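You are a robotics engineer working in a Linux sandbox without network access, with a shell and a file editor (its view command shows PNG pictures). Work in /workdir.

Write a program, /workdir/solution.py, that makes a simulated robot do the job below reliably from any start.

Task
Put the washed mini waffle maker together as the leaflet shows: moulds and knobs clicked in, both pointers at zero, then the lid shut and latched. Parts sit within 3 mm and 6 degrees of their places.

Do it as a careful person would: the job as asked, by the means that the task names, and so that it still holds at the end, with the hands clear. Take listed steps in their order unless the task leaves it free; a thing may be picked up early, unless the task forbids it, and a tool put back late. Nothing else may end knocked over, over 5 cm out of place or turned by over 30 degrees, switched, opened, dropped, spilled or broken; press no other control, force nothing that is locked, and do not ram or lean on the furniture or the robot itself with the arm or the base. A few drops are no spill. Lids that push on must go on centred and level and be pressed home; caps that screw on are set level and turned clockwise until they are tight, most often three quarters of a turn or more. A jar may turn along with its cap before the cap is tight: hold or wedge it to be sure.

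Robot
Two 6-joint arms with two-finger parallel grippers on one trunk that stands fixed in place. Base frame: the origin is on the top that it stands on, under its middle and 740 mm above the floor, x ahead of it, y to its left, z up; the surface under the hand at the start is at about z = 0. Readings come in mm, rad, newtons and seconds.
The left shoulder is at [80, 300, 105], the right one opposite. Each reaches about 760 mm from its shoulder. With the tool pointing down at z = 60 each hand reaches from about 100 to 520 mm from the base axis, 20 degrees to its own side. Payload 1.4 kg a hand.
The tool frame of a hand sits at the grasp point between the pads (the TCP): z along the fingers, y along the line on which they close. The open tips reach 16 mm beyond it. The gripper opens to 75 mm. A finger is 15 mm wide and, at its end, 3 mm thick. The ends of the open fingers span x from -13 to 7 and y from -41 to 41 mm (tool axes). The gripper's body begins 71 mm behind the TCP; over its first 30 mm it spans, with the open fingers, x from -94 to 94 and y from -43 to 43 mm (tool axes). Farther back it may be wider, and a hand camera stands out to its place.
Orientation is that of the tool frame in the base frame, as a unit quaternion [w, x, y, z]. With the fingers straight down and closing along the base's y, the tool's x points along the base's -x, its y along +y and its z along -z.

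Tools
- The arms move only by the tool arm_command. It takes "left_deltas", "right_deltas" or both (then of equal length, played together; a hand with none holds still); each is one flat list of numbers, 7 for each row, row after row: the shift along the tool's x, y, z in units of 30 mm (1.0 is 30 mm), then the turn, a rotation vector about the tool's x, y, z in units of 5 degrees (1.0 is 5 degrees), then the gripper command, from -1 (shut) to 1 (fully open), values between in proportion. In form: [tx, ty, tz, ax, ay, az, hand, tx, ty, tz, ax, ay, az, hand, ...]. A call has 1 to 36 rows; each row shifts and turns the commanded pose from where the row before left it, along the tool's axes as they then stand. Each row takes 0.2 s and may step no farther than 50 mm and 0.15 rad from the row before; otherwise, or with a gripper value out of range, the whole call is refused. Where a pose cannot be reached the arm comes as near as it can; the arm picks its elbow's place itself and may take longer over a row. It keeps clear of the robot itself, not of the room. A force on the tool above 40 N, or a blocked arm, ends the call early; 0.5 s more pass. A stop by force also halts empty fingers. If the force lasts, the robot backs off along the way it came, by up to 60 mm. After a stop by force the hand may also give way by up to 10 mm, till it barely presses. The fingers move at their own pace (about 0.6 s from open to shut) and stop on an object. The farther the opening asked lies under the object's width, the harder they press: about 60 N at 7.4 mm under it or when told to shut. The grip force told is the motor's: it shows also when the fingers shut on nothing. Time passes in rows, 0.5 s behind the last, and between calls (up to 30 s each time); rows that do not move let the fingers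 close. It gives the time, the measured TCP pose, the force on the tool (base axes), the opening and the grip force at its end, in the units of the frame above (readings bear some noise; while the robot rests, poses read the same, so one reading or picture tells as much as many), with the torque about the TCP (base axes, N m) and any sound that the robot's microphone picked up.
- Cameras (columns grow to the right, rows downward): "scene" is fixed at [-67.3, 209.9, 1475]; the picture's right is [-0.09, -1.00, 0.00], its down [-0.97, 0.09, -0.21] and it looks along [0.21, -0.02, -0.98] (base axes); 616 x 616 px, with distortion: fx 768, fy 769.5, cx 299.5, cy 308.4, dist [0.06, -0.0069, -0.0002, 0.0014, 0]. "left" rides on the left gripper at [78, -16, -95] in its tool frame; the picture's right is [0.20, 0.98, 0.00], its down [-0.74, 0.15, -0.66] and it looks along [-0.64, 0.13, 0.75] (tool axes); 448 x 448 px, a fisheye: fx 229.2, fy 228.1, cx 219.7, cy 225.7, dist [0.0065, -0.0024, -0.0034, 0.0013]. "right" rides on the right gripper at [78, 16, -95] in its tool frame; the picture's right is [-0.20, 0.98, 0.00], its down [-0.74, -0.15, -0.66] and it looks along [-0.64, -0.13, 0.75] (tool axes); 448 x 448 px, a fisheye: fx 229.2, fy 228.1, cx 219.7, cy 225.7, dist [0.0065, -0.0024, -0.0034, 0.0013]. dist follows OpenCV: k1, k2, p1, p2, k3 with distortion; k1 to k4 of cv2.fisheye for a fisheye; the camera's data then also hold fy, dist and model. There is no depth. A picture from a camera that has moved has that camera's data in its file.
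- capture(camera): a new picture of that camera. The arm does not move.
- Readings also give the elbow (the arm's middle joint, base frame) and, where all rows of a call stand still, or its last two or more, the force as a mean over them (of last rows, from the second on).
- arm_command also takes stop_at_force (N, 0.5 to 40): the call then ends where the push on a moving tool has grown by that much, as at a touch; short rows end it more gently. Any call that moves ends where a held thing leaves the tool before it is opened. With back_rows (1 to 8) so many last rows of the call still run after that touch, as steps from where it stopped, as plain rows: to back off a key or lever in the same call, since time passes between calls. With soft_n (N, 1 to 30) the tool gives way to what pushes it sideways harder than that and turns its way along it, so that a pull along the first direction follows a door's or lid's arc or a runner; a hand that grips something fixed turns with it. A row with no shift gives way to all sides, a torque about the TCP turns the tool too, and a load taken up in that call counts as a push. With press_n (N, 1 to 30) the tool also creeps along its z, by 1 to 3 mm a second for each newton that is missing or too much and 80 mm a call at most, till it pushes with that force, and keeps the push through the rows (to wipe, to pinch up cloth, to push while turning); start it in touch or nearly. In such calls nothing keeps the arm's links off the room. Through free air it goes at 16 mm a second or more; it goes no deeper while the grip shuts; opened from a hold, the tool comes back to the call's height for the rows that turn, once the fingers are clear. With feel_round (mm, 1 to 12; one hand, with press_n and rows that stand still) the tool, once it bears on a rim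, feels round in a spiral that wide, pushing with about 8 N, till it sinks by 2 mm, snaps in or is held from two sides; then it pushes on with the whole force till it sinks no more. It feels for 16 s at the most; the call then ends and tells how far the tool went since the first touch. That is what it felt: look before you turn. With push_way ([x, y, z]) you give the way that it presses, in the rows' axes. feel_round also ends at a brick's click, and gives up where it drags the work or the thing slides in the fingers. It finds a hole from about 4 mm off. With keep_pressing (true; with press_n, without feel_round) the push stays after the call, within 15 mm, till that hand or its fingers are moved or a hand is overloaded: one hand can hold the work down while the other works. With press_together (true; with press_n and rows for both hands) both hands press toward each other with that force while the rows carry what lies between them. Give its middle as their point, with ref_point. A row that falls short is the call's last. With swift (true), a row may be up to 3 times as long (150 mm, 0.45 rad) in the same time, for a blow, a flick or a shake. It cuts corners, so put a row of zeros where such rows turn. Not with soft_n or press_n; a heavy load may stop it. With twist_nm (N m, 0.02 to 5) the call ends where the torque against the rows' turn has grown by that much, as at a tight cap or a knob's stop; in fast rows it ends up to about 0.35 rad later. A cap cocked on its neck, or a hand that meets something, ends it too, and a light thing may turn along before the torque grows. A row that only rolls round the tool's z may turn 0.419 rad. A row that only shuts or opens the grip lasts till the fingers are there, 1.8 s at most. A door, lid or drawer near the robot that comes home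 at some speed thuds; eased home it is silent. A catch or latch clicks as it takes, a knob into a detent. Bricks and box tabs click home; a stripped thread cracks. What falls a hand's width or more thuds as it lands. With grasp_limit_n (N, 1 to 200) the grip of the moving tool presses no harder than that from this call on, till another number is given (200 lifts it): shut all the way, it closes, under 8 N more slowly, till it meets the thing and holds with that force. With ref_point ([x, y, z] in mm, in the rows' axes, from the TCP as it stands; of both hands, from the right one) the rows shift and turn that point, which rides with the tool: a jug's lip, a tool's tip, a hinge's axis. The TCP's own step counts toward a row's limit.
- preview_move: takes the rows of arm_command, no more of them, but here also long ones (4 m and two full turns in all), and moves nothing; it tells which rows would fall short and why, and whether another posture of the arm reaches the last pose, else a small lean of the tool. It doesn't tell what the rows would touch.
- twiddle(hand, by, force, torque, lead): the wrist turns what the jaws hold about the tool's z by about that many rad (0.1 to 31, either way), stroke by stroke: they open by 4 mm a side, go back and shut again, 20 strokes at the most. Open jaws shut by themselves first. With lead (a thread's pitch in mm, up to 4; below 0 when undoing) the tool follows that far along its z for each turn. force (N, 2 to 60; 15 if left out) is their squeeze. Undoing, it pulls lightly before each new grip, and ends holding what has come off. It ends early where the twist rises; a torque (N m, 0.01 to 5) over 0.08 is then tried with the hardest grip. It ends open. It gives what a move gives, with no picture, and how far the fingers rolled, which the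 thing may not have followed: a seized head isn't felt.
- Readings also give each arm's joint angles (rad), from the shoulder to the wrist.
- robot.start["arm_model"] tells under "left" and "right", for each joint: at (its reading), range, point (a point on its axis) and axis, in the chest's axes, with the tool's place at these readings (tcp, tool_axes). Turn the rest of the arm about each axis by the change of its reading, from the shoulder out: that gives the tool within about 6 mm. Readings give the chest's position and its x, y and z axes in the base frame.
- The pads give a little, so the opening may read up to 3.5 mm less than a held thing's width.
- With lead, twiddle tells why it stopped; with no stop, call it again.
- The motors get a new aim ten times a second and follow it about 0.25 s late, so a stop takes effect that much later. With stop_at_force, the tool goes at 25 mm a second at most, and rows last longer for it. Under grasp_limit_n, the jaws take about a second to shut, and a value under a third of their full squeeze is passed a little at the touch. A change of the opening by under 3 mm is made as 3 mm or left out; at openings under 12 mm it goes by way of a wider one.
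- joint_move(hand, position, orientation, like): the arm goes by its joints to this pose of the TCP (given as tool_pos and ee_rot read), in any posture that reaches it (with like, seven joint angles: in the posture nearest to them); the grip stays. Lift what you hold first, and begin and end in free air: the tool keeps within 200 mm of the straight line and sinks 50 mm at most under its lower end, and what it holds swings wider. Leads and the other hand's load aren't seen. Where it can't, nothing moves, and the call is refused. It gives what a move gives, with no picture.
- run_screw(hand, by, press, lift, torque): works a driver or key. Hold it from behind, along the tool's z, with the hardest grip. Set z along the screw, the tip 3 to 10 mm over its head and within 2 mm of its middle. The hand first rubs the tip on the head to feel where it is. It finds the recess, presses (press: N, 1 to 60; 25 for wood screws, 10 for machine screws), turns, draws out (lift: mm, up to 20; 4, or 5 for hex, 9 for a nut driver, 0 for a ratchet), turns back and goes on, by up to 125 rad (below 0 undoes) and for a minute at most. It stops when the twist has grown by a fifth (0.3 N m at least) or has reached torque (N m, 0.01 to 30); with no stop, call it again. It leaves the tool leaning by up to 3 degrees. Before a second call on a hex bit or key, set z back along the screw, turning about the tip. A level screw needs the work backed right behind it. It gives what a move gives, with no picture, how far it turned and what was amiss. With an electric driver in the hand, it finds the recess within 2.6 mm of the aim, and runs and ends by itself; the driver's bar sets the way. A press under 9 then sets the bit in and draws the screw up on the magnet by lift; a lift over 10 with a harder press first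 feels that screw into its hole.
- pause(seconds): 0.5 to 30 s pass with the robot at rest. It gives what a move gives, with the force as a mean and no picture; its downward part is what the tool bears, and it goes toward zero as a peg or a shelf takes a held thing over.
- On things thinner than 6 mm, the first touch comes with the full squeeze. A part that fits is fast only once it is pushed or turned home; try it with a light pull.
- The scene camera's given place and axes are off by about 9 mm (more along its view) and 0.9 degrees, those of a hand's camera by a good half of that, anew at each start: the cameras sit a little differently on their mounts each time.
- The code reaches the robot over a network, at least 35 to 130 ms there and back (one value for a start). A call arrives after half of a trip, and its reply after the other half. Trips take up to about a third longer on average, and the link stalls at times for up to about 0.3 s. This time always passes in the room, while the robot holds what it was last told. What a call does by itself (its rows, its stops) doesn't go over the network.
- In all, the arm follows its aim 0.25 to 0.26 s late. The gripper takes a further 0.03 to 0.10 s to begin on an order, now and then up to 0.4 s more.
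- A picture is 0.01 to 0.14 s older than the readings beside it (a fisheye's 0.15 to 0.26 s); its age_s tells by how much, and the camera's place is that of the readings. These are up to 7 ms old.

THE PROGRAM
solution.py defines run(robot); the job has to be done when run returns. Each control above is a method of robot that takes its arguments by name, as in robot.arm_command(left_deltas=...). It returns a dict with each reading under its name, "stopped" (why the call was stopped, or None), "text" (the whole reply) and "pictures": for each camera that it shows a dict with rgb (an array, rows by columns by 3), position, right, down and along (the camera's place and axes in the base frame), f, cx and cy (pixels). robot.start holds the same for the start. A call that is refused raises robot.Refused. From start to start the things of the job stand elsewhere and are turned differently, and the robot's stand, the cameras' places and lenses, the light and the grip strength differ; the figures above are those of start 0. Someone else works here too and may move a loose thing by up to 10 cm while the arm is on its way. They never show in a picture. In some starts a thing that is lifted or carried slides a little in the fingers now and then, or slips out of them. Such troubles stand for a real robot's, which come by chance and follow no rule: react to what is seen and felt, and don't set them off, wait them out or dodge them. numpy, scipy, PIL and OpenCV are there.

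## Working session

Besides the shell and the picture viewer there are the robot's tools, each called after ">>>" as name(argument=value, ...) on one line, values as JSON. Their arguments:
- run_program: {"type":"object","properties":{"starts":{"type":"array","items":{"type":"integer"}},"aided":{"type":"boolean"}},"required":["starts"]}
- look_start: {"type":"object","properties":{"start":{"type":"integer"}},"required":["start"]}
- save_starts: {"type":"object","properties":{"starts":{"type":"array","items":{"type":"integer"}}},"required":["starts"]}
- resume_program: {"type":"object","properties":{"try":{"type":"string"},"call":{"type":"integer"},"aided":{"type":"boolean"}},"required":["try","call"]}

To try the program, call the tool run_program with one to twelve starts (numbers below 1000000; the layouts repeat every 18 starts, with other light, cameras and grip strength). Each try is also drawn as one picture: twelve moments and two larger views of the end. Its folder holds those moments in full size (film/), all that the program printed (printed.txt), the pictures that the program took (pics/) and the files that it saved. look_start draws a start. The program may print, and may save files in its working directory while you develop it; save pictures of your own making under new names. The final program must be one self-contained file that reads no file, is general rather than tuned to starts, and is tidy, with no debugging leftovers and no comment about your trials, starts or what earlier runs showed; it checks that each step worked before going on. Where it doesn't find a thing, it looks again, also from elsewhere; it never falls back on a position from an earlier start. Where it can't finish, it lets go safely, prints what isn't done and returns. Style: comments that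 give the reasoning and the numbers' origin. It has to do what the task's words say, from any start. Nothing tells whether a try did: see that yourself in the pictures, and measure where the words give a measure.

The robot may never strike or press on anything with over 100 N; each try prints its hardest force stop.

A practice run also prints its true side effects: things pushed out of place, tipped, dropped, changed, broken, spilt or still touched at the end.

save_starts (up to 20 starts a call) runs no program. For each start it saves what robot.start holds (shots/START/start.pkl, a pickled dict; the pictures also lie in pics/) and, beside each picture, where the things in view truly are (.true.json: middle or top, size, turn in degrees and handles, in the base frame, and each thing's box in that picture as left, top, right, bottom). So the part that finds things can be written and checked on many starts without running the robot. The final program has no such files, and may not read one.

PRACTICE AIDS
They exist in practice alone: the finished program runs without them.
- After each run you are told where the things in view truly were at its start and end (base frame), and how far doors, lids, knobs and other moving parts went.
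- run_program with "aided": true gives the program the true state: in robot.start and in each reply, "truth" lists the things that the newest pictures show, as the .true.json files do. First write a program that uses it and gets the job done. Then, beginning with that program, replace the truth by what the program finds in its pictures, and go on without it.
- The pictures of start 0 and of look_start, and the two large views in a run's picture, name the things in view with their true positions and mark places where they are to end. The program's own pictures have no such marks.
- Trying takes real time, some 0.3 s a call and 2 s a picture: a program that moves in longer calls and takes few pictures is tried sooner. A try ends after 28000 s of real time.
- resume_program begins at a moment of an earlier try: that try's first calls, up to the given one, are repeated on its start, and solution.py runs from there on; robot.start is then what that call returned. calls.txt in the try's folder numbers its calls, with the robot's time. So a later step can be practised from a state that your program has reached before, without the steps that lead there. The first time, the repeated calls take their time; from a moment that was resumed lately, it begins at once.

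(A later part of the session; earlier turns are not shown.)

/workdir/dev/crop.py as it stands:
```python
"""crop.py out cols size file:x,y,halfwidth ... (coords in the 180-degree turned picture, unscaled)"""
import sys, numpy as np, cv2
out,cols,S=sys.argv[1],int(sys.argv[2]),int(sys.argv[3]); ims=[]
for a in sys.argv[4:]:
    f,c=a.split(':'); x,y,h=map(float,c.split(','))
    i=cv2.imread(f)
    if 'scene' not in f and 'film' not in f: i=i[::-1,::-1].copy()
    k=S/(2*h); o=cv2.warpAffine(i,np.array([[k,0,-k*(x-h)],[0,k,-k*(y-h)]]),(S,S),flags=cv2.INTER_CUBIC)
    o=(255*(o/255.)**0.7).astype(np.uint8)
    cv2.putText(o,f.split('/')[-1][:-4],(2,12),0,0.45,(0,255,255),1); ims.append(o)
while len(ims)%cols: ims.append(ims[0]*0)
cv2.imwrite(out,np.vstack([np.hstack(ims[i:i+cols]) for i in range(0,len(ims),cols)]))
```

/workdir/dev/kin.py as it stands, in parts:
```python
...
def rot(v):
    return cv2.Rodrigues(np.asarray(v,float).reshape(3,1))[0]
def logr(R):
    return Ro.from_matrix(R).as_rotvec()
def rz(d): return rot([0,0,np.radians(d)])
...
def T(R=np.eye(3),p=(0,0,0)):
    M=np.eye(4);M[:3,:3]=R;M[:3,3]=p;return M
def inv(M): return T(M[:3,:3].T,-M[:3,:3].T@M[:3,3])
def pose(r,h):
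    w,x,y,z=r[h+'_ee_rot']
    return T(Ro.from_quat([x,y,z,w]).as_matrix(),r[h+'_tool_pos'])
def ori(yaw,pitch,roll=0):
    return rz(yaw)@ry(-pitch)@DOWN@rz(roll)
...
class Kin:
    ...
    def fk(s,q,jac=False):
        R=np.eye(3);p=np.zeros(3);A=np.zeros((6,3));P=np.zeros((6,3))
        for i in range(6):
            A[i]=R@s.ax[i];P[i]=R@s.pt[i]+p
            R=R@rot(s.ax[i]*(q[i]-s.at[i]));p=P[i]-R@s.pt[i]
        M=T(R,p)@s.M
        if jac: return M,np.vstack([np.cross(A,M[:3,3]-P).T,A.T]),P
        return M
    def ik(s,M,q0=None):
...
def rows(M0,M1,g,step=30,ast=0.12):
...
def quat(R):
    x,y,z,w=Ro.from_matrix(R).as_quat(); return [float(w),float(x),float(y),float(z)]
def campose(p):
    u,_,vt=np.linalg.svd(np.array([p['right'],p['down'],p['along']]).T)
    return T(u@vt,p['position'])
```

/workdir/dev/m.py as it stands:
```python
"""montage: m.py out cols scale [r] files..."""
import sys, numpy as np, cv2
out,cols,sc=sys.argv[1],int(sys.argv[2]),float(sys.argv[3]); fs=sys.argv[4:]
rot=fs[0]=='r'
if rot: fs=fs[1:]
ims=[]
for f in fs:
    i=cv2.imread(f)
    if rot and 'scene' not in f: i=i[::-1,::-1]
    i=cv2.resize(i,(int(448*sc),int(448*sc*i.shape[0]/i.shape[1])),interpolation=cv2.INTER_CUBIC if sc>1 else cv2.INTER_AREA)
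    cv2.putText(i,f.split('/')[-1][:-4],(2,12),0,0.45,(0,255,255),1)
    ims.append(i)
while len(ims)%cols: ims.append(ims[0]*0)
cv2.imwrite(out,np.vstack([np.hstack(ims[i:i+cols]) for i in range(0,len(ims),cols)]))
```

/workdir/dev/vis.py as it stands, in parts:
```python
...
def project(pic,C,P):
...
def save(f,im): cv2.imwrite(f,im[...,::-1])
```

View /workdir/v/a.png

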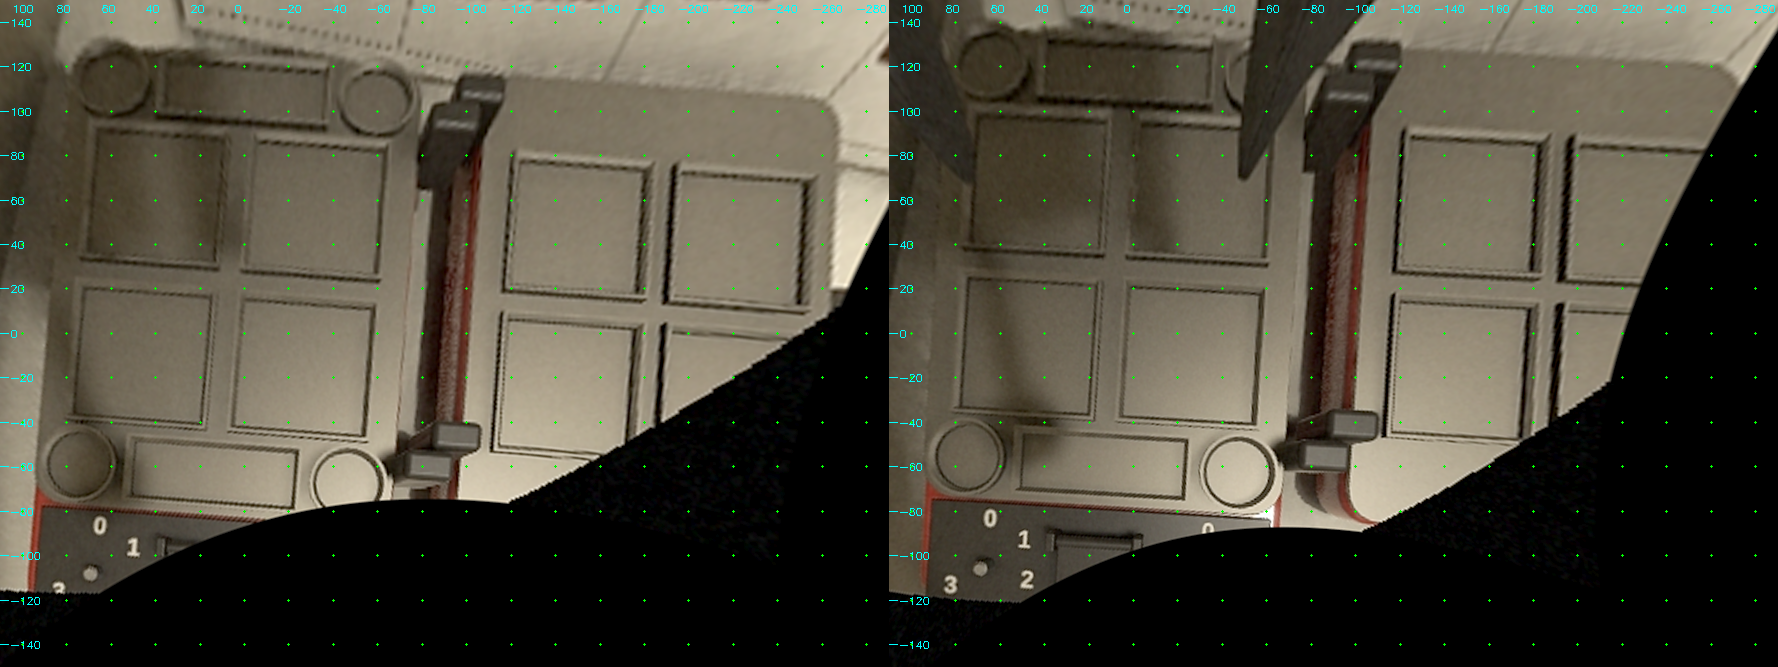

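```bash
cd /workdir; cat > dev/edge.py <<'E'
from vis import *
from scipy.ndimage import gaussian_filter1d
# a mark: point(3), tangent(3), face normal(3), kind (0 dark line, 1 step: darker on the normal's side.. see below), half length, group
def seg(a,b,n,kind,grp,L=9.0,trim=2.0):
    a,b=np.array(a,float),np.array(b,float); d=np.linalg.norm(b-a); t=(b-a)/d
    k=max(1,int(round((d-2*trim)/L))); s=trim+(np.arange(k)+.5)*(d-2*trim)/k
    return [np.r_[a+t*x,t,n,kind,(d-2*trim)/k/2,grp] for x in s]
def rect(cx,cy,z,hx,hy,sg,kind,grp,**k):
    o=[]
    for s in (1,-1):
        o+=seg([cx+s*hx,cy-hy,z],[cx+s*hx,cy+hy,z],[s*sg,0,0],kind,grp,**k)
        o+=seg([cx-hx,cy+s*hy,z],[cx+hx,cy+s*hy,z],[0,s*sg,0],kind,grp,**k)
    return o
def ring(cx,cy,z,r,sg,kind,grp,n=14):
    return [np.r_[cx+r*np.cos(a),cy+r*np.sin(a),z,-np.sin(a),np.cos(a),0,sg*np.cos(a),sg*np.sin(a),0,kind,1.5,grp] for a in (np.arange(n)+.5)*2*np.pi/n]
def loggray(pic):
    return np.log(pic['rgb'].astype(np.float32).mean(2)+6)
def samp(img,uv):
    sh=uv.shape[:-1]; u=uv.reshape(sh[0],-1,2).astype(np.float32)
    return cv2.remap(img,u[...,0],u[...,1],cv2.INTER_CUBIC,borderMode=cv2.BORDER_REPLICATE).reshape(sh)
def profiles(pic,img,C,M,R,ds=0.5):
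    P,t=M[:,:3],M[:,3:6]
    uv=project(pic,C,P[:,None]+t[:,None]*M[:,10,None,None]*np.linspace(-.8,.8,5)[None,:,None])
    d=uv[:,4]-uv[:,0]; n=np.stack([-d[:,1],d[:,0]],1); n/=np.linalg.norm(n,axis=1)[:,None]+1e-9
    side=project(pic,C,P+M[:,6:9]*.5)-uv[:,2]; n*=np.where((side*n).sum(1)<0,-1,1)[:,None]
    s=np.arange(-R,R+1e-6,ds)
    pr=samp(img,uv[:,:,None]+n[:,None,None]*s[None,None,:,None]).mean(1)
    return uv[:,2],n,s,pr
def measure(pic,img,C,M,R,sig=0.8):
    uv,n,s,pr=profiles(pic,img,C,M,R+3)
    d1=gaussian_filter1d(pr,sig/.5,order=1,axis=1)*2*sig; d2=gaussian_filter1d(pr,sig/.5,order=2,axis=1)*4*sig*sig
    k=M[:,9][:,None]
    r=np.where(k==0,d2-0.5*np.abs(d1),np.where(k==2,np.abs(d1),d1*k))
    r0=np.where(k==0,d2,r)
    pk=np.zeros_like(r,bool); pk[:,1:-1]=(r0[:,1:-1]>=r0[:,:-2])&(r0[:,1:-1]>r0[:,2:])
    w=np.where(pk&(np.abs(s)<=R),r*np.exp(-0.5*(s/R)**2),0); i=w.argmax(1).clip(1,len(s)-2); j=np.arange(len(M))
    a,b,c=r0[j,i-1],r0[j,i],r0[j,i+1]; off=s[i]+.5*np.clip(.5*(a-c)/np.minimum(a-2*b+c,-1e-9),-1,1)
    return uv+n*off[:,None],n,np.where(w[j,i]>0,r[j,i],0),off
def step6(x): return T(rot(x[3:]),x[:3])
E
cat > dev/ba.py <<'E'
import pickle,sys; sys.path.insert(0,'dev')
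from edge import *
from scipy.optimize import least_squares
np.set_printoptions(precision=2,suppress=True,linewidth=170)
D=dict(px=34.,py=35.,pi=28.,po=31.,tx=84.,tix=12.,tiy=35.,tox=15.,toy=38.,cx=84.,cy=60.,ci=14.,co=17.,ly=-187.,lx=0.,lz=0.,lt=0.,pn=-103.,pf=-152.,pw=76.,pz=-2.)
Z=30.
def model(d):
    o=[]
    for sx in (-1,1):
        for sy in (-1,1):
            o+=rect(sx*d['px'],sy*d['py'],Z,d['pi'],d['pi'],-1,0,0,L=d['pi']/3.2)+rect(sx*d['px'],sy*d['py'],Z,d['po'],d['po'],1,0,0,L=d['po']/3.2)
            l=rect(sx*d['px']+d['lx'],sy*d['py']+d['ly'],Z+d['lz'],d['pi'],d['pi'],-1,0,1,L=d['pi']/3.2)+rect(sx*d['px']+d['lx'],sy*d['py']+d['ly'],Z+d['lz'],d['po'],d['po'],1,0,1,L=d['po']/3.2)
            for m in l: m[2]+=(m[1]-d['ly'])*d['lt']/100
            o+=l
            o+=ring(sx*d['cx'],sy*d['cy'],Z,d['ci'],-1,0,2)+ring(sx*d['cx'],sy*d['cy'],Z,d['co'],1,0,2)
        o+=rect(sx*d['tx'],0,Z,d['tix'],d['tiy'],-1,0,3,L=10.5)+rect(sx*d['tx'],0,Z,d['tox'],d['toy'],1,0,3,L=11.5)
    return np.array(o)
def gmask(pics):
    st=np.array([p['rgb'].mean(2) for p in pics]); m=(np.percentile(st,85,axis=0)<62).astype(np.uint8)
    return cv2.dilate(cv2.morphologyEx(m,cv2.MORPH_CLOSE,np.ones((9,9))),np.ones((9,9)))>0
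def vis(pic,C,M,mask):
    v=C[:3,3]-M[:,:3]; dist=np.linalg.norm(v,axis=1); uv=project(pic,C,M[:,:3])
    ok=(np.hypot(uv[:,0]-224,uv[:,1]-224)<250)&(uv>4).all(1)&(uv<443).all(1)
    ui=uv.round().astype(int).clip(0,447); ok&=~mask[ui[:,1],ui[:,0]]
    return ok&((M[:,9]!=0)|((v*M[:,6:9]).sum(1)/dist*230/dist*2.5>0.45))
def fit(pic,C,M,mask,Rs=(6,4,3,2,1.5)):
    img=loggray(pic)
    for R in Rs:
        m=M[vis(pic,C,M,mask)]; q,n,st,off=measure(pic,img,C,m,R,max(.8,R/5)); w=np.minimum(st/0.04,1)
        f=lambda x:((project(pic,C@step6(x),m[:,:3])-q)*n).sum(1)*w
        r=least_squares(f,np.zeros(6),loss='cauchy',f_scale=R/5,x_scale=[1,1,1,.01,.01,.01]); C=C@step6(r.x)
    good=(np.abs(r.fun)<0.6*w)&(w>.5)
    return C,good.mean(),good.sum()
def draw(pic,C,M,mask,k=2):
    im=cv2.resize((255*(pic['rgb']/255.)**.7).astype(np.uint8),None,fx=k,fy=k,interpolation=cv2.INTER_CUBIC)
    for u in project(pic,C,M[vis(pic,C,M,mask),:3]): cv2.circle(im,tuple((((u+.5)*k-.5)*16).astype(int)),16,(0,255,0),-1,cv2.LINE_AA,4)
    return im[::-1,::-1]
if __name__=='__main__':
    L=pickle.load(open('runs/004_start1/log.pkl','rb')); pics=[l[2]['pictures']['left'] for l in L]; mask=gmask(pics)
    W=T(rz(8),[385,391,0])@T(rz(-3.5),[29,7,0]); M=model(D); out={}
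    rng=np.random.default_rng(0)
    for i in range(7,len(pics)):
        if i==19: continue
        C0=inv(W)@campose(pics[i]); best=None
        for k in range(30):
            C,fr,n=fit(pics[i],T(rz(rng.normal()*2),rng.normal(size=3)*[5,5,3])@C0,M,mask,(8,5,3,2))
            if best is None or n>best[2]: best=(C,fr,n)
            if fr>0.6: break
        out[i]=best[0]; print(i,k,best[1:],best[0][:3,3]-C0[:3,3],np.degrees(logr(best[0][:3,:3]@C0[:3,:3].T)),flush=True)
    pickle.dump(out,open('dev/c0.pkl','wb'))
    save('v/a.png',np.hstack([draw(pics[i],out[i],M,mask) for i in (7,10)]))
E
time python3 dev/ba.py
```

```text
7 0 (np.float64(0.6310160427807486), np.int64(118)) [ 1.84 -3.37 -6.41] [ 0.47 -1.28  1.07]
8 1 (np.float64(0.6352201257861635), np.int64(101)) [-2.35 -3.71 -4.6 ] [ 0.52 -0.47  0.45]
9 29 (np.float64(0.5581395348837209), np.int64(96)) [-0.03 -3.42 -6.59] [ 0.74 -0.4   0.07]
10 2 (np.float64(0.6262626262626263), np.int64(124)) [ 5.1   0.78 -0.62] [0.66 1.57 0.27]
11 1 (np.float64(0.6296296296296297), np.int64(119)) [ 3.15  4.29 -3.23] [0.96 0.07 0.03]
12 29 (np.float64(0.5774647887323944), np.int64(82)) [-0.74  8.56 -4.76] [ 1.04 -0.05 -0.95]
13 29 (np.float64(0.5894039735099338), np.int64(89)) [ 3.42  3.   -1.85] [0.94 0.75 1.07]
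14 0 (np.float64(0.6896551724137931), np.int64(100)) [-0.59 -0.29 -4.58] [ 1.42 -0.55  0.34]
15 0 (np.float64(0.65625), np.int64(105)) [-4.94  0.38 -8.49] [ 1.3  -0.78 -1.64]
16 3 (np.float64(0.6193181818181818), np.int64(109)) [-12.23  -5.59  -7.24] [ 0.85 -0.25  0.17]
17 0 (np.float64(0.6972477064220184), np.int64(76)) [-4.42 -0.56 -8.8 ] [ 1.71 -0.84  0.22]
18 0 (np.float64(0.6521739130434783), np.int64(75)) [-10.43   4.04 -10.32] [ 1.32 -1.11 -1.47]
20 1 (np.float64(0.6620689655172414), np.int64(96)) [-0.19  0.15 -5.74] [ 1.22 -1.05  2.6 ]
real	0m5.009s
user	0m4.751s
sys	0m0.278s
```

View /workdir/v/a.png

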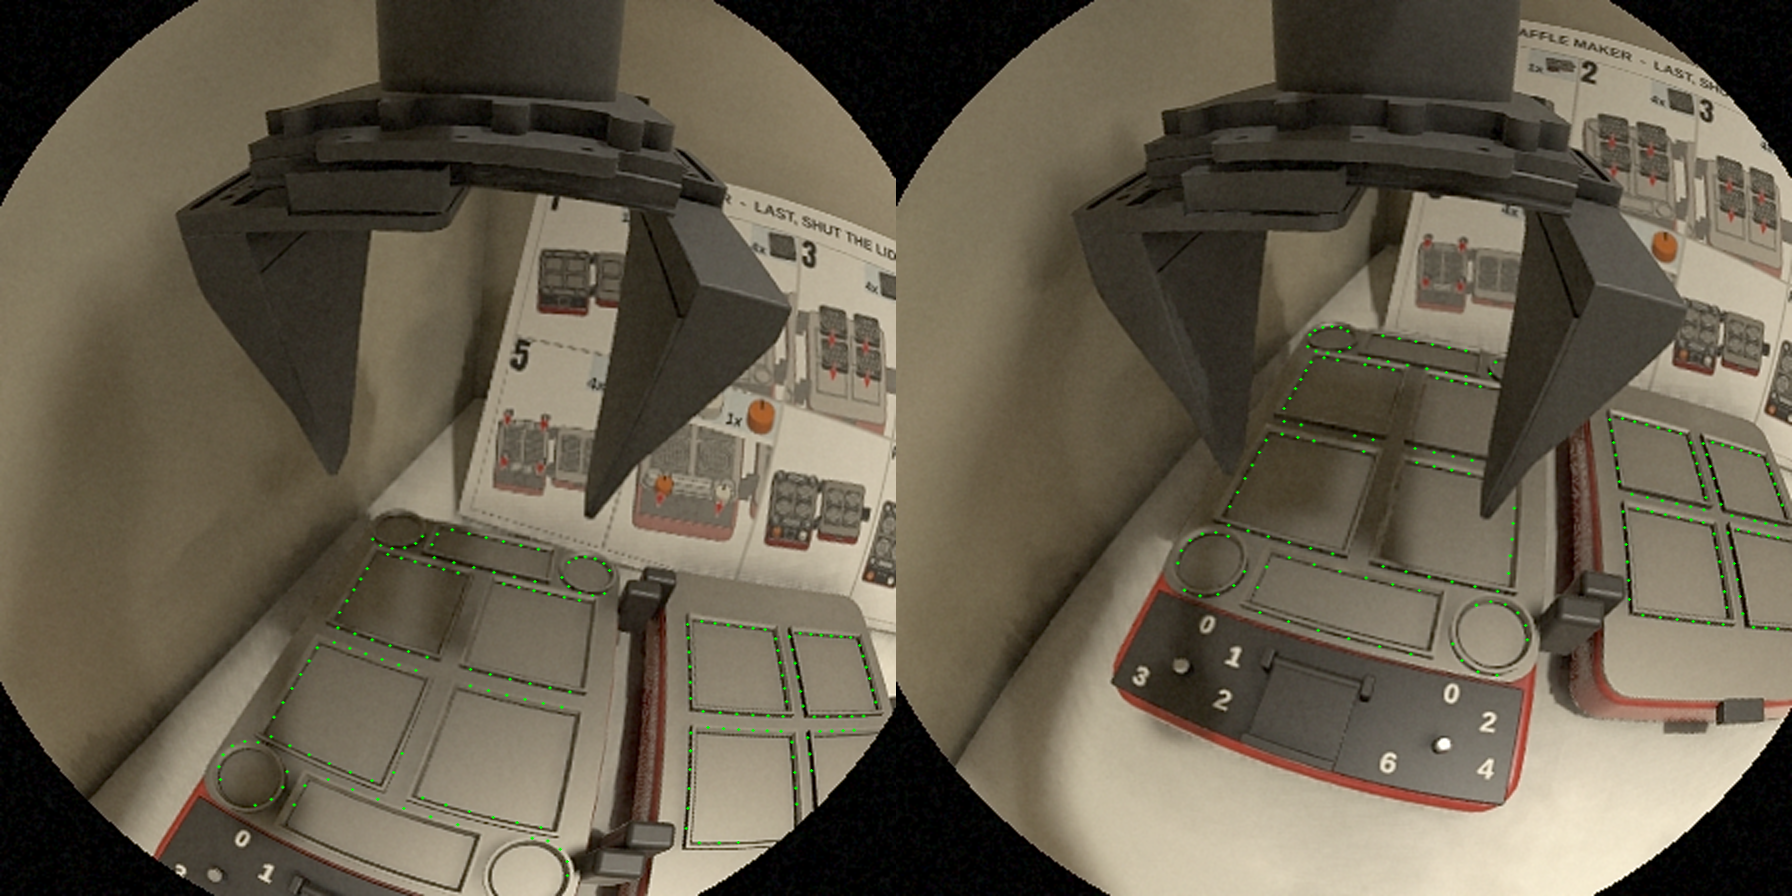

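```bash
cd /workdir; cat > dev/ba2.py <<'E'
import sys; sys.path.insert(0,'dev')
from ba import *
L=pickle.load(open('runs/004_start1/log.pkl','rb')); pics=[l[2]['pictures']['left'] for l in L]; mask=gmask(pics)
Cs=pickle.load(open('dev/c0.pkl','rb')); ids=list(Cs)
free=['px','pi','po','tx','tix','tiy','tox','toy','cx','cy','ci','co','ly','lx','lz','lt']
import ba
def model2(d):
    # same sample count as D
    return model(d)
d=dict(D)
for R in (3,3,2,2,1.5,1.5):
    M=model(d); dM=[]
    for k in free:
        e=dict(d); e[k]+=1e-4; dM.append((model(e)-M)[:,:3]/1e-4)
    dM=np.array(dM); obs=[]
    for i in ids:
        v=vis(pics[i],Cs[i],M,mask); q,n,st,off=measure(pics[i],loggray(pics[i]),Cs[i],M[v],R); obs.append((v,q,n,np.minimum(st/.04,1)))
    def f(x):
        P=M[:,:3]+np.tensordot(x[:len(free)],dM,1); o=[]
        for j,i in enumerate(ids):
            v,q,n,w=obs[j]; o.append(((project(pics[i],Cs[i]@step6(x[len(free)+6*j:][:6]),P[v])-q)*n).sum(1)*w)
        return np.concatenate(o)
    r=least_squares(f,np.zeros(len(free)+6*len(ids)),loss='cauchy',f_scale=R/5,x_scale='jac',max_nfev=15)
    for k,x in zip(free,r.x): d[k]+=x
    for j,i in enumerate(ids): Cs[i]=Cs[i]@step6(r.x[len(free)+6*j:][:6])
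    print(R,np.median(np.abs(r.fun)),(np.abs(r.fun)<.5).mean(),{k:round(float(d[k]),2) for k in free})
pickle.dump((d,Cs),open('dev/c1.pkl','wb'))
st=pickle.load(open('shots/1/start.pkl','rb')); K=Kin(st,'left')
Q=np.array([np.array(L[i][1]['left_joint angles'])[J] for i in ids])
Qc=np.array([K.ik(L[i][0]) for i in ids])
X0=T(rot(np.radians([-34.4,-28.0,74.8])),[78,-16,-95.5])
W0=T(rz(8),[385,391,0])@T(rz(-3.5),[29,7,0])
def res(x,mode):
    o=[]
    for j,i in enumerate(ids):
        C=Cs[i].copy(); C[:3,3]=(C[:3,3]-[0,0,30])*(1+x[12]/100)+[0,0,30]
        dq=x[13:19]/100
        if mode>=2: dq=dq+x[19:25]/100*np.sign(Qc[j]-Q[j])
        P=(campose(pics[i]) if mode==0 else K.fk(Q[j]+dq)@X0)@step6(x[:6]*[1,1,1,.01,.01,.01])
        E=inv(W0@step6(x[6:12]*[1,1,1,.01,.01,.01])@C)@P
        o.append(np.r_[E[:3,3],np.degrees(logr(E[:3,:3]))*3])
    return np.r_[np.ravel(o),x[:3]/5,x[3:6]/1,x[9:11]*3,x[13:]/3]
for mode in (0,1,2):
    r=least_squares(res,np.zeros(25),args=(mode,)); print(mode,r.x); E=r.fun[:6*len(ids)].reshape(-1,6); print(E.std(0)/[1,1,1,3,3,3])
E
time python3 dev/ba2.py
```

```text
3 0.15337740987021387 0.8812652068126521 {'px': 34.85, 'pi': 27.47, 'po': 29.9, 'tx': 83.85, 'tix': 11.6, 'tiy': 34.59, 'tox': 13.71, 'toy': 36.9, 'cx': 83.8, 'cy': 57.84, 'ci': 13.46, 'co': 15.72, 'ly': -183.33, 'lx': 0.66, 'lz': -0.83, 'lt': 0.09}
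3 0.1285692602004915 0.9115347018572825 {'px': 34.89, 'pi': 27.42, 'po': 29.93, 'tx': 83.85, 'tix': 11.54, 'tiy': 34.52, 'tox': 13.79, 'toy': 36.99, 'cx': 83.82, 'cy': 57.77, 'ci': 13.5, 'co': 15.83, 'ly': -183.2, 'lx': 0.55, 'lz': -0.76, 'lt': 0.06}
2 0.12073952637020174 0.9292337725719864 {'px': 34.93, 'pi': 27.32, 'po': 30.07, 'tx': 83.85, 'tix': 11.37, 'tiy': 34.43, 'tox': 13.96, 'toy': 37.06, 'cx': 83.82, 'cy': 57.73, 'ci': 13.39, 'co': 15.91, 'ly': -183.16, 'lx': 0.67, 'lz': -0.91, 'lt': 0.11}
2 0.11914493013737275 0.9320293398533007 {'px': 34.93, 'pi': 27.33, 'po': 30.07, 'tx': 83.85, 'tix': 11.37, 'tiy': 34.43, 'tox': 13.96, 'toy': 37.06, 'cx': 83.83, 'cy': 57.73, 'ci': 13.39, 'co': 15.9, 'ly': -183.15, 'lx': 0.68, 'lz': -0.92, 'lt': 0.12}
1.5 0.11454566771317498 0.927663734115347 {'px': 34.93, 'pi': 27.32, 'po': 30.06, 'tx': 83.85, 'tix': 11.35, 'tiy': 34.44, 'tox': 13.98, 'toy': 37.04, 'cx': 83.83, 'cy': 57.73, 'ci': 13.39, 'co': 15.91, 'ly': -183.15, 'lx': 0.7, 'lz': -0.93, 'lt': 0.11}
1.5 0.11460918800661414 0.928117359413203 {'px': 34.93, 'pi': 27.32, 'po': 30.06, 'tx': 83.85, 'tix': 11.35, 'tiy': 34.44, 'tox': 13.98, 'toy': 37.04, 'cx': 83.84, 'cy': 57.73, 'ci': 13.39, 'co': 15.9, 'ly': -183.15, 'lx': 0.7, 'lz': -0.93, 'lt': 0.11}
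0 [-4.52 -0.58  2.88 -0.77  4.09 -3.46 -1.    0.24  3.46 -1.05  0.33  5.29  1.54  0.    0.    0.    0.    0.    0.    0.    0.    0.    0.    0.    0.  ]
[1.79 0.94 1.37 0.6  0.83 0.62]
1 [ 0.44  1.39 -0.22 -0.23  0.13 -0.71 -2.24  2.29  6.18 -0.22  0.4   5.97  0.98  0.    0.24  0.39 -0.79  2.27  5.38  0.    0.    0.    0.    0.    0.  ]
[1.05 0.63 0.87 0.29 0.39 0.32]
2 [ 0.48  1.81 -0.34 -0.34  0.21 -0.65 -2.43  1.94  7.97 -0.21  0.35  6.05  0.49  0.    0.41  0.04 -0.48  2.22  5.41 -0.07 -0.18 -0.1  -0.38 -0.23 -0.57]
[0.86 0.52 0.48 0.18 0.28 0.27]
real	0m6.584s
user	0m9.854s
sys	0m0.164s
```

```bash
cd /workdir; cat > solution.py <<'E'
import sys,time,pickle; sys.path.insert(0,'/workdir/dev')
from kin import *
np.set_printoptions(precision=1,suppress=True,linewidth=160)
def run(robot):
    s=robot.start; K=Kin(s,'left'); log=[]
    C=T(ori(8,10),[400,380,110])
    r=robot.joint_move(hand='left',position=list(C[:3,3]),orientation=quat(C[:3,:3]))
    q0=K.ik(C)
    def go(qs,g=1.0,tag=''):
        nonlocal C
        rw=[]
        for q in qs:
            M=K.fk(q); rw+=rows(C,M,g,45,0.14); C=M
        r=robot.arm_command(left_deltas=rw)
        qm=K.ik(pose(r,'left'),q0)
        log.append((tag,qs,r)); return r,qm
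    sc=np.array([1.5,3,3,4,4,4])/1000
    for k in list(range(0,16))+list(range(16,-16,-1))+list(range(-16,1)):
        r,qm=go([q0+sc*k],tag='ramp')
    for i in range(4):
        r=robot.pause(seconds=2); log.append(('pause',[q0],r))
    rng=np.random.default_rng(0)
    amp=np.array([8,25,22,28,22,25])/1000
    for i in range(10):
        q=q0+rng.normal(size=6)*0.02
        r,qm=go([q+amp*a for a in (1.5,-1.3,1.1,-.9,.7,-.5,.3,0)],tag='dither'); print('d',(qm-q)*1000,pose(r,'left')[:3,3]-C[:3,3])
    for i in range(10):
        q=q0+rng.normal(size=6)*0.02
        r,qm=go([q+amp*a for a in (1.5,1.5,-1.3,-1.3,1.15,1.15,-1,-1,.85,.85,-.7,-.7,.5,.5,0)],tag='dither2'); print('e',(qm-q)*1000,pose(r,'left')[:3,3]-C[:3,3])
    pics=[]
    go([K.ik(T(ori(-30,10),[300,80,140]))])
    for g in (1,.6,.2,-.2,-.6,-1):
        r=robot.arm_command(left_deltas=[0,0,0,0,0,0,g]*2); pics.append((r,robot.capture(camera='left')))
    pickle.dump((log,pics),open('log.pkl','wb'))
E
```

```text
(no output)
```

>>> run_program(starts=[1])

```text
start 1: the program ran to its end; ended at 152 s after 103 calls; force stops 0; side effects: none; picture: runs/005_start1/film.png
truly, at the start (base frame, mm): mini waffle maker middle [385.0, 391.0, 28.0], turned -82.0 degrees; drip trough middle [183.0, 321.0, 8.0], turned -114.0 degrees; drip trough middle [144.0, 179.0, 8.0], turned -58.0 degrees; corner cup middle [246.0, 198.0, 8.0], turned -52.0 degrees; corner cup middle [215.0, 124.0, 8.0], turned -80.0 degrees; corner cup middle [330.0, 63.0, 8.0], turned -72.0 degrees; corner cup middle [481.0, 59.0, 8.0], turned -103.0 degrees; mini mould middle [157.0, -10.0, 7.0], turned -73.0 degrees; mini mould middle [254.0, -66.0, 7.0], turned -101.0 degrees; mini mould middle [338.0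, -6.0, 7.0], turned -92.0 degrees; mini mould middle [343.0, -83.0, 7.0], turned -83.0 degrees; mini mould middle [420.0, 85.0, 7.0], turned -85.0 degrees; mini mould middle [431.0, -62.0, 7.0], turned -97.0 degrees; mini mould middle [527.0, -16.0, 7.0], turned -94.0 degrees; mini mould middle [591.0, -110.0, 7.0], turned -110.0 degrees; heat knob middle [166.0, 90.0, 9.0], turned -110.0 degrees
truly, at the end (base frame, mm): mini waffle maker middle [385.0, 391.0, 28.0], turned -82.0 degrees; drip trough middle [144.0, 179.0, 8.0], turned -58.0 degrees; corner cup middle [246.0, 198.0, 8.0], turned -52.0 degrees; corner cup middle [215.0, 124.0, 8.0], turned -80.0 degrees; corner cup middle [330.0, 63.0, 8.0], turned -72.0 degrees; corner cup middle [481.0, 59.0, 8.0], turned -103.0 degrees; mini mould middle [157.0, -10.0, 7.0], turned -73.0 degrees; mini mould middle [254.0, -66.0, 7.0], turned -101.0 degrees; mini mould middle [338.0, -6.0, 7.0], turned -92.0 degrees; mini mould middle [343.0, -83.0, 7.0], turned -83.0 degrees; mini mould middle [420.0, 85.0, 7.0], turned -85.0 degrees; mini mould middle [431.0, -62.0, 7.0], turned -97.0 degrees; mini mould middle [527.0, -16.0, 7.0], turned -94.0 degrees; mini mould middle [591.0, -110.0, 7.0], turned -110.0 degrees; heat knob middle [166.0, 90.0, 9.0], turned -110.0 degrees; timer knob middle [281.0, 96.0, 9.0], turned -92.0 degrees
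d [-2.1  6.2 -2.5  5.8  0.3 -1.2] [-0.9  0.6 -1.4]
d [ 0.3 -3.8  1.2  8.3  2.8  3.6] [-2.3 -0.3  0.9]
d [ 1.6 10.1 -2.5  4.8  2.2 -1.9] [-0.4 -0.2 -2.8]
d [ 0.6 13.1 -4.9 10.4  3.8 -3.5] [-1.4  0.3 -2.9]
d [2.7 2.6 4.6 4.8 2.3 0.3] [-2.1 -1.1 -2.1]
d [-0.1 13.4 -5.9  8.6 -0.6 -2.9] [-0.6 -0.1 -2.9]
d [-2.2 -2.8  8.  -0.7  6.8 -5.7] [-2.3  1.6 -1.1]
d [ 1.3 -5.6  0.7 11.6 -4.7 -2.1] [-2.7 -1.7  1.7]
d [-6.   0.2 -1.3  5.3  5.5 -0.8] [-1.6  2.8  0.3]
d [ 1.3  6.1  4.8 -1.7  4.8 -1.4] [-0.9  0.2 -3.2]
e [ 2.  -1.5 -3.9  2.4  2.2  0.7] [ 0.5 -0.3  1.5]
e [-0.9  0.8 10.  -1.6 -1.1 -4.1] [-2.2 -0.1 -2.8]
e [-2.5  2.8  2.   3.2  2.2 -7.3] [-1.6  1.3 -1.4]
e [-1.2  0.8  5.8 -0.3  1.7  0.4] [-1.5  0.3 -1.7]
e [ 1.7  4.7 -7.8  3.8  1.  -4. ] [1.1 0.  0.4]
e [1.6 9.5 3.9 7.8 3.  3.4] [-2.8 -0.9 -4.1]
e [ 2.1 -4.6 -3.5  6.6 -1.6  0.6] [-0.6 -1.2  2.4]
e [0.  2.3 3.2 7.5 2.3 0.9] [-2.6 -0.3 -1.6]
e [-2.1 -2.3  2.1 -4.3 -0.2 -7.7] [0.3 1.2 0.2]
e [ 4.7 -0.5  1.7 -5.2  2.3  2.7] [ 1.1 -1.1 -0.3]
```

```bash
cd /workdir; cat > dev/plot.py <<'E'
import numpy as np, cv2
def plot(series,w=450,h=300,title=''):
    im=np.full((h,w,3),255,np.uint8); xs=np.concatenate([s[0] for s in series]); ys=np.concatenate([s[1] for s in series])
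    x0,x1,y0,y1=xs.min(),xs.max()+1e-9,ys.min(),ys.max()+1e-9
    f=lambda x,y:(int(30+(x-x0)/(x1-x0)*(w-40)),int(h-20-(y-y0)/(y1-y0)*(h-40)))
    if y0<0<y1: cv2.line(im,f(x0,0),f(x1,0),(200,200,200))
    if x0<0<x1: cv2.line(im,f(0,y0),f(0,y1),(200,200,200))
    for s,c in zip(series,[(200,0,0),(0,0,220),(0,150,0),(0,140,220),(150,0,150),(0,0,0)]*3):
        p=np.array([f(x,y) for x,y in zip(s[0],s[1])])
        if len(s)<3: cv2.polylines(im,[p],False,c,1,cv2.LINE_AA)
        for a in p: cv2.circle(im,tuple(int(v) for v in a),2,c,-1)
    cv2.putText(im,f'{title} x {x0:.1f}..{x1:.1f} y {y0:.1f}..{y1:.1f}',(5,12),0,0.42,(0,0,0)); return im
E
cat > dev/t3.py <<'E'
import pickle,sys; sys.path.insert(0,'dev')
from kin import *; from plot import *
np.set_printoptions(precision=1,suppress=True,linewidth=160)
st=pickle.load(open('shots/1/start.pkl','rb')); K=Kin(st,'left')
log,pics=pickle.load(open('runs/005_start1/log.pkl','rb'))
q0=log[0][1][0]
l=[x for x in log if x[0] in('ramp','pause')]
qc=np.array([x[1][-1]-q0 for x in l])*1000; qm=np.array([K.ik(pose(x[2],'left'),q0)-q0 for x in l])*1000
qr=np.array([np.array(x[2]['left_joint angles'])[J]-q0 for x in l])*1000
ims=[plot([(qc[:,i],qm[:,i]),(qc[:,i],qr[:,i],0)],title=f'J{i}') for i in range(6)]
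cv2.imwrite('v/a.png',np.vstack([np.hstack(ims[:3]),np.hstack(ims[3:])]))
for x,a in list(zip(l,qm))[-6:]: print(a,x[2]['left_tool_pos'],x[2]['left_wrist_force'],x[2]['t'])
print([r['left_gripper_width'] for r,c in pics])
E
python3 dev/t3.py; python3 dev/m.py v/b.png 3 1.3 r $(ls runs/005_start1/pics/*left.png | tail -6)
```

```text
[ -6.6 -12.7 -20.7 -22.3 -21.9 -16.3] [410.3, 381.8, 119.7] [-2.1, 0.1, 0.3] 55.1
[ -7.  -14.4 -18.3 -19.1 -21.2 -14.9] [408.9, 381.7, 119.6] [-1.0, 0.2, 1.2] 56.0
[ -6.5 -15.8 -15.3 -20.8 -20.8 -12.4] [408.6, 381.4, 119.3] [-0.4, 0.8, 0.7] 58.6
[ -6.3 -14.8 -15.9 -19.3 -20.4 -12.2] [408.4, 381.3, 119.1] [-0.7, 0.8, 1.1] 61.2
[ -5.8 -12.  -18.5 -17.3 -20.2 -14. ] [408.6, 381.3, 118.8] [-0.7, 0.5, 0.8] 63.8
[ -5.3 -12.6 -16.5 -18.7 -20.1 -13.5] [408.5, 381.1, 118.5] [-0.9, 0.1, 1.3] 66.5
[75.0, 60.1, 45.1, 29.9, 15.0, 0.0]
```

View /workdir/v/a.png

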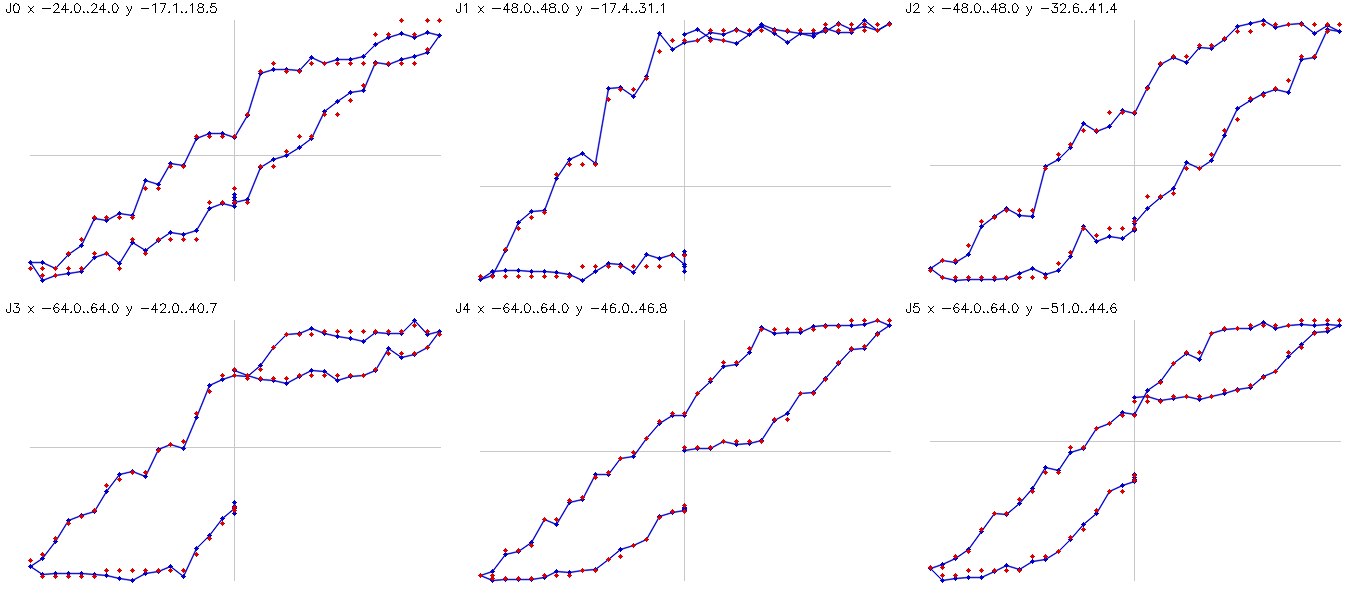

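View /workdir/v/b.png

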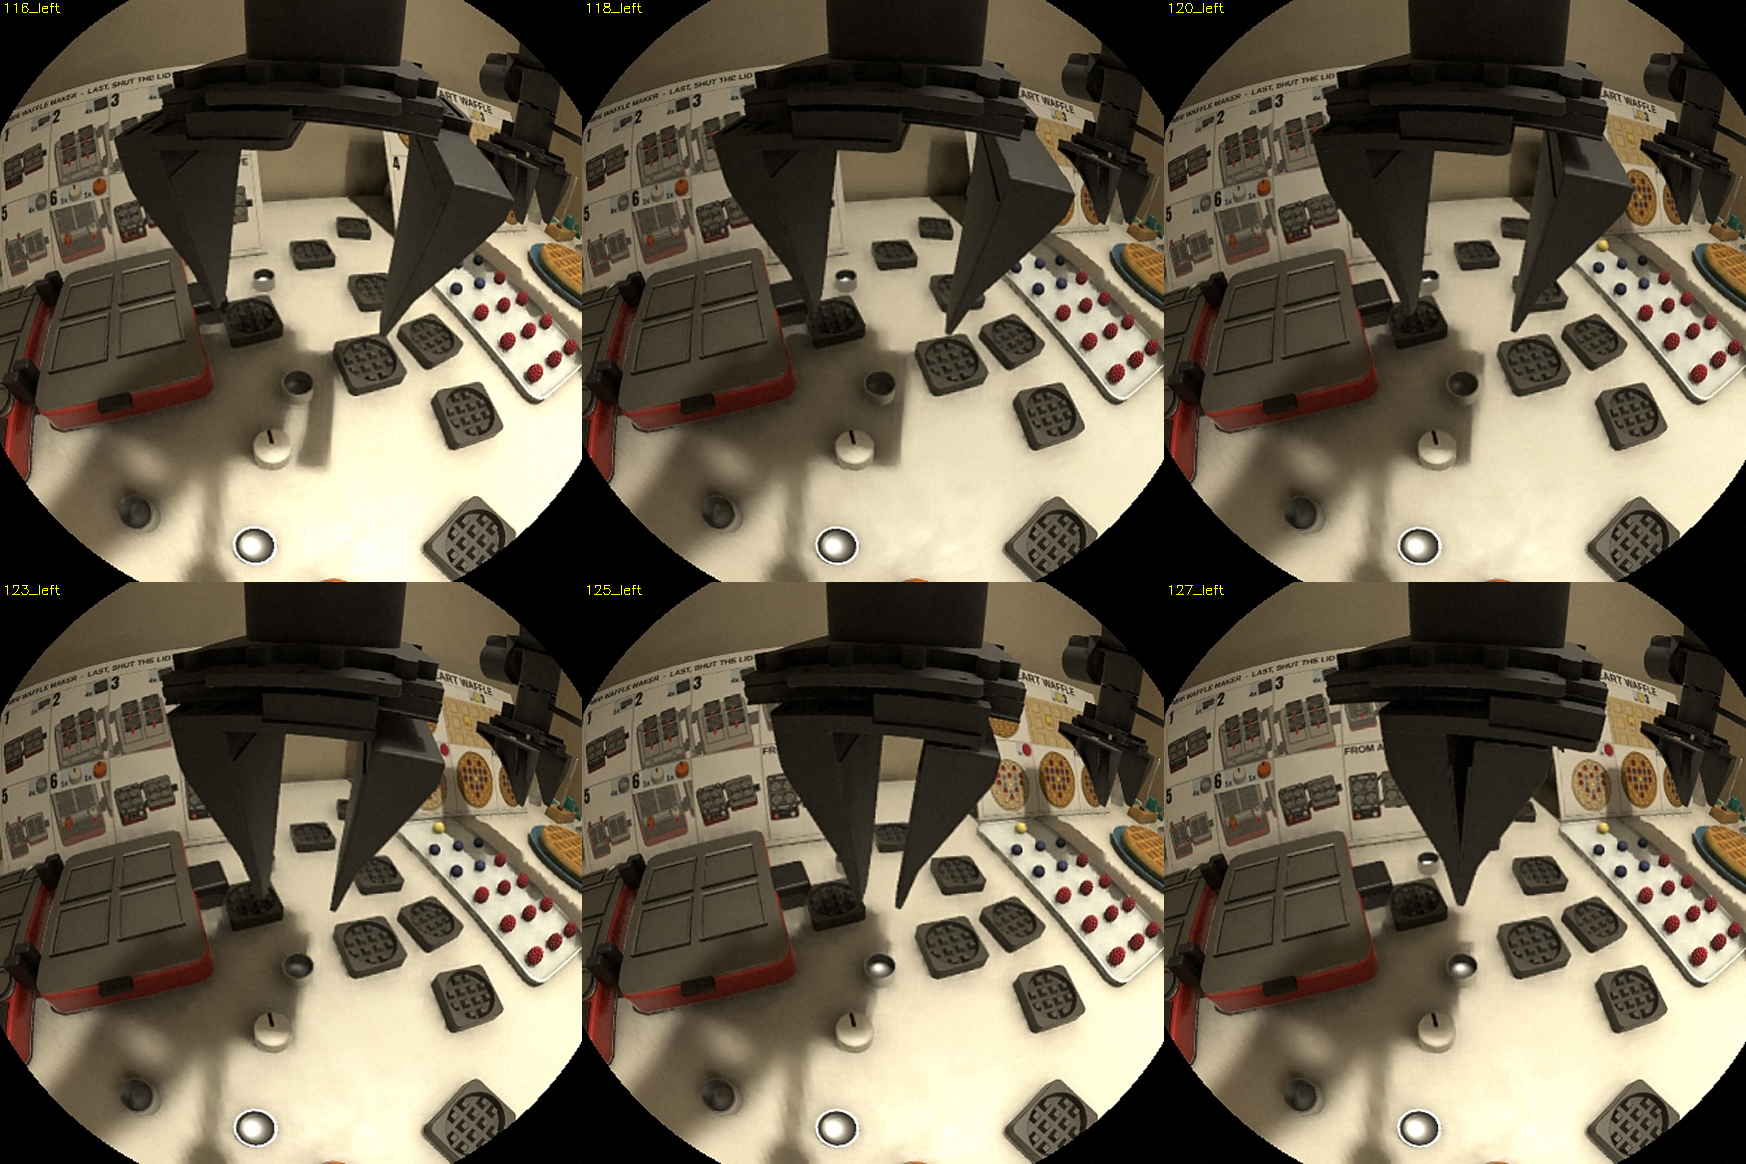

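```bash
cd /workdir; cat > dev/t4.py <<'E'
import pickle,sys; sys.path.insert(0,'dev')
from vis import *
o=[]
for s in range(12):
    st=pickle.load(open(f'shots/{s}/start.pkl','rb')); p=st['pictures']['left']
    im=(255*(p['rgb'][::-1,::-1]/255.)**.6).astype(np.uint8).copy()
    for u in ((167,236),(295,258),(89,109),(394,154)): cv2.circle(im,u,2,(0,255,0),-1)
    o.append(im[20:320])
save('v/a.png',np.vstack([np.hstack(o[i:i+4]) for i in (0,4,8)]))
E
python3 dev/t4.py; P=runs/005_start1/pics; python3 dev/crop.py v/b.png 3 600 $P/118_left.png:160,170,85 $P/118_left.png:315,185,85 $P/123_left.png:235,185,85
```

```text
(no output)
```

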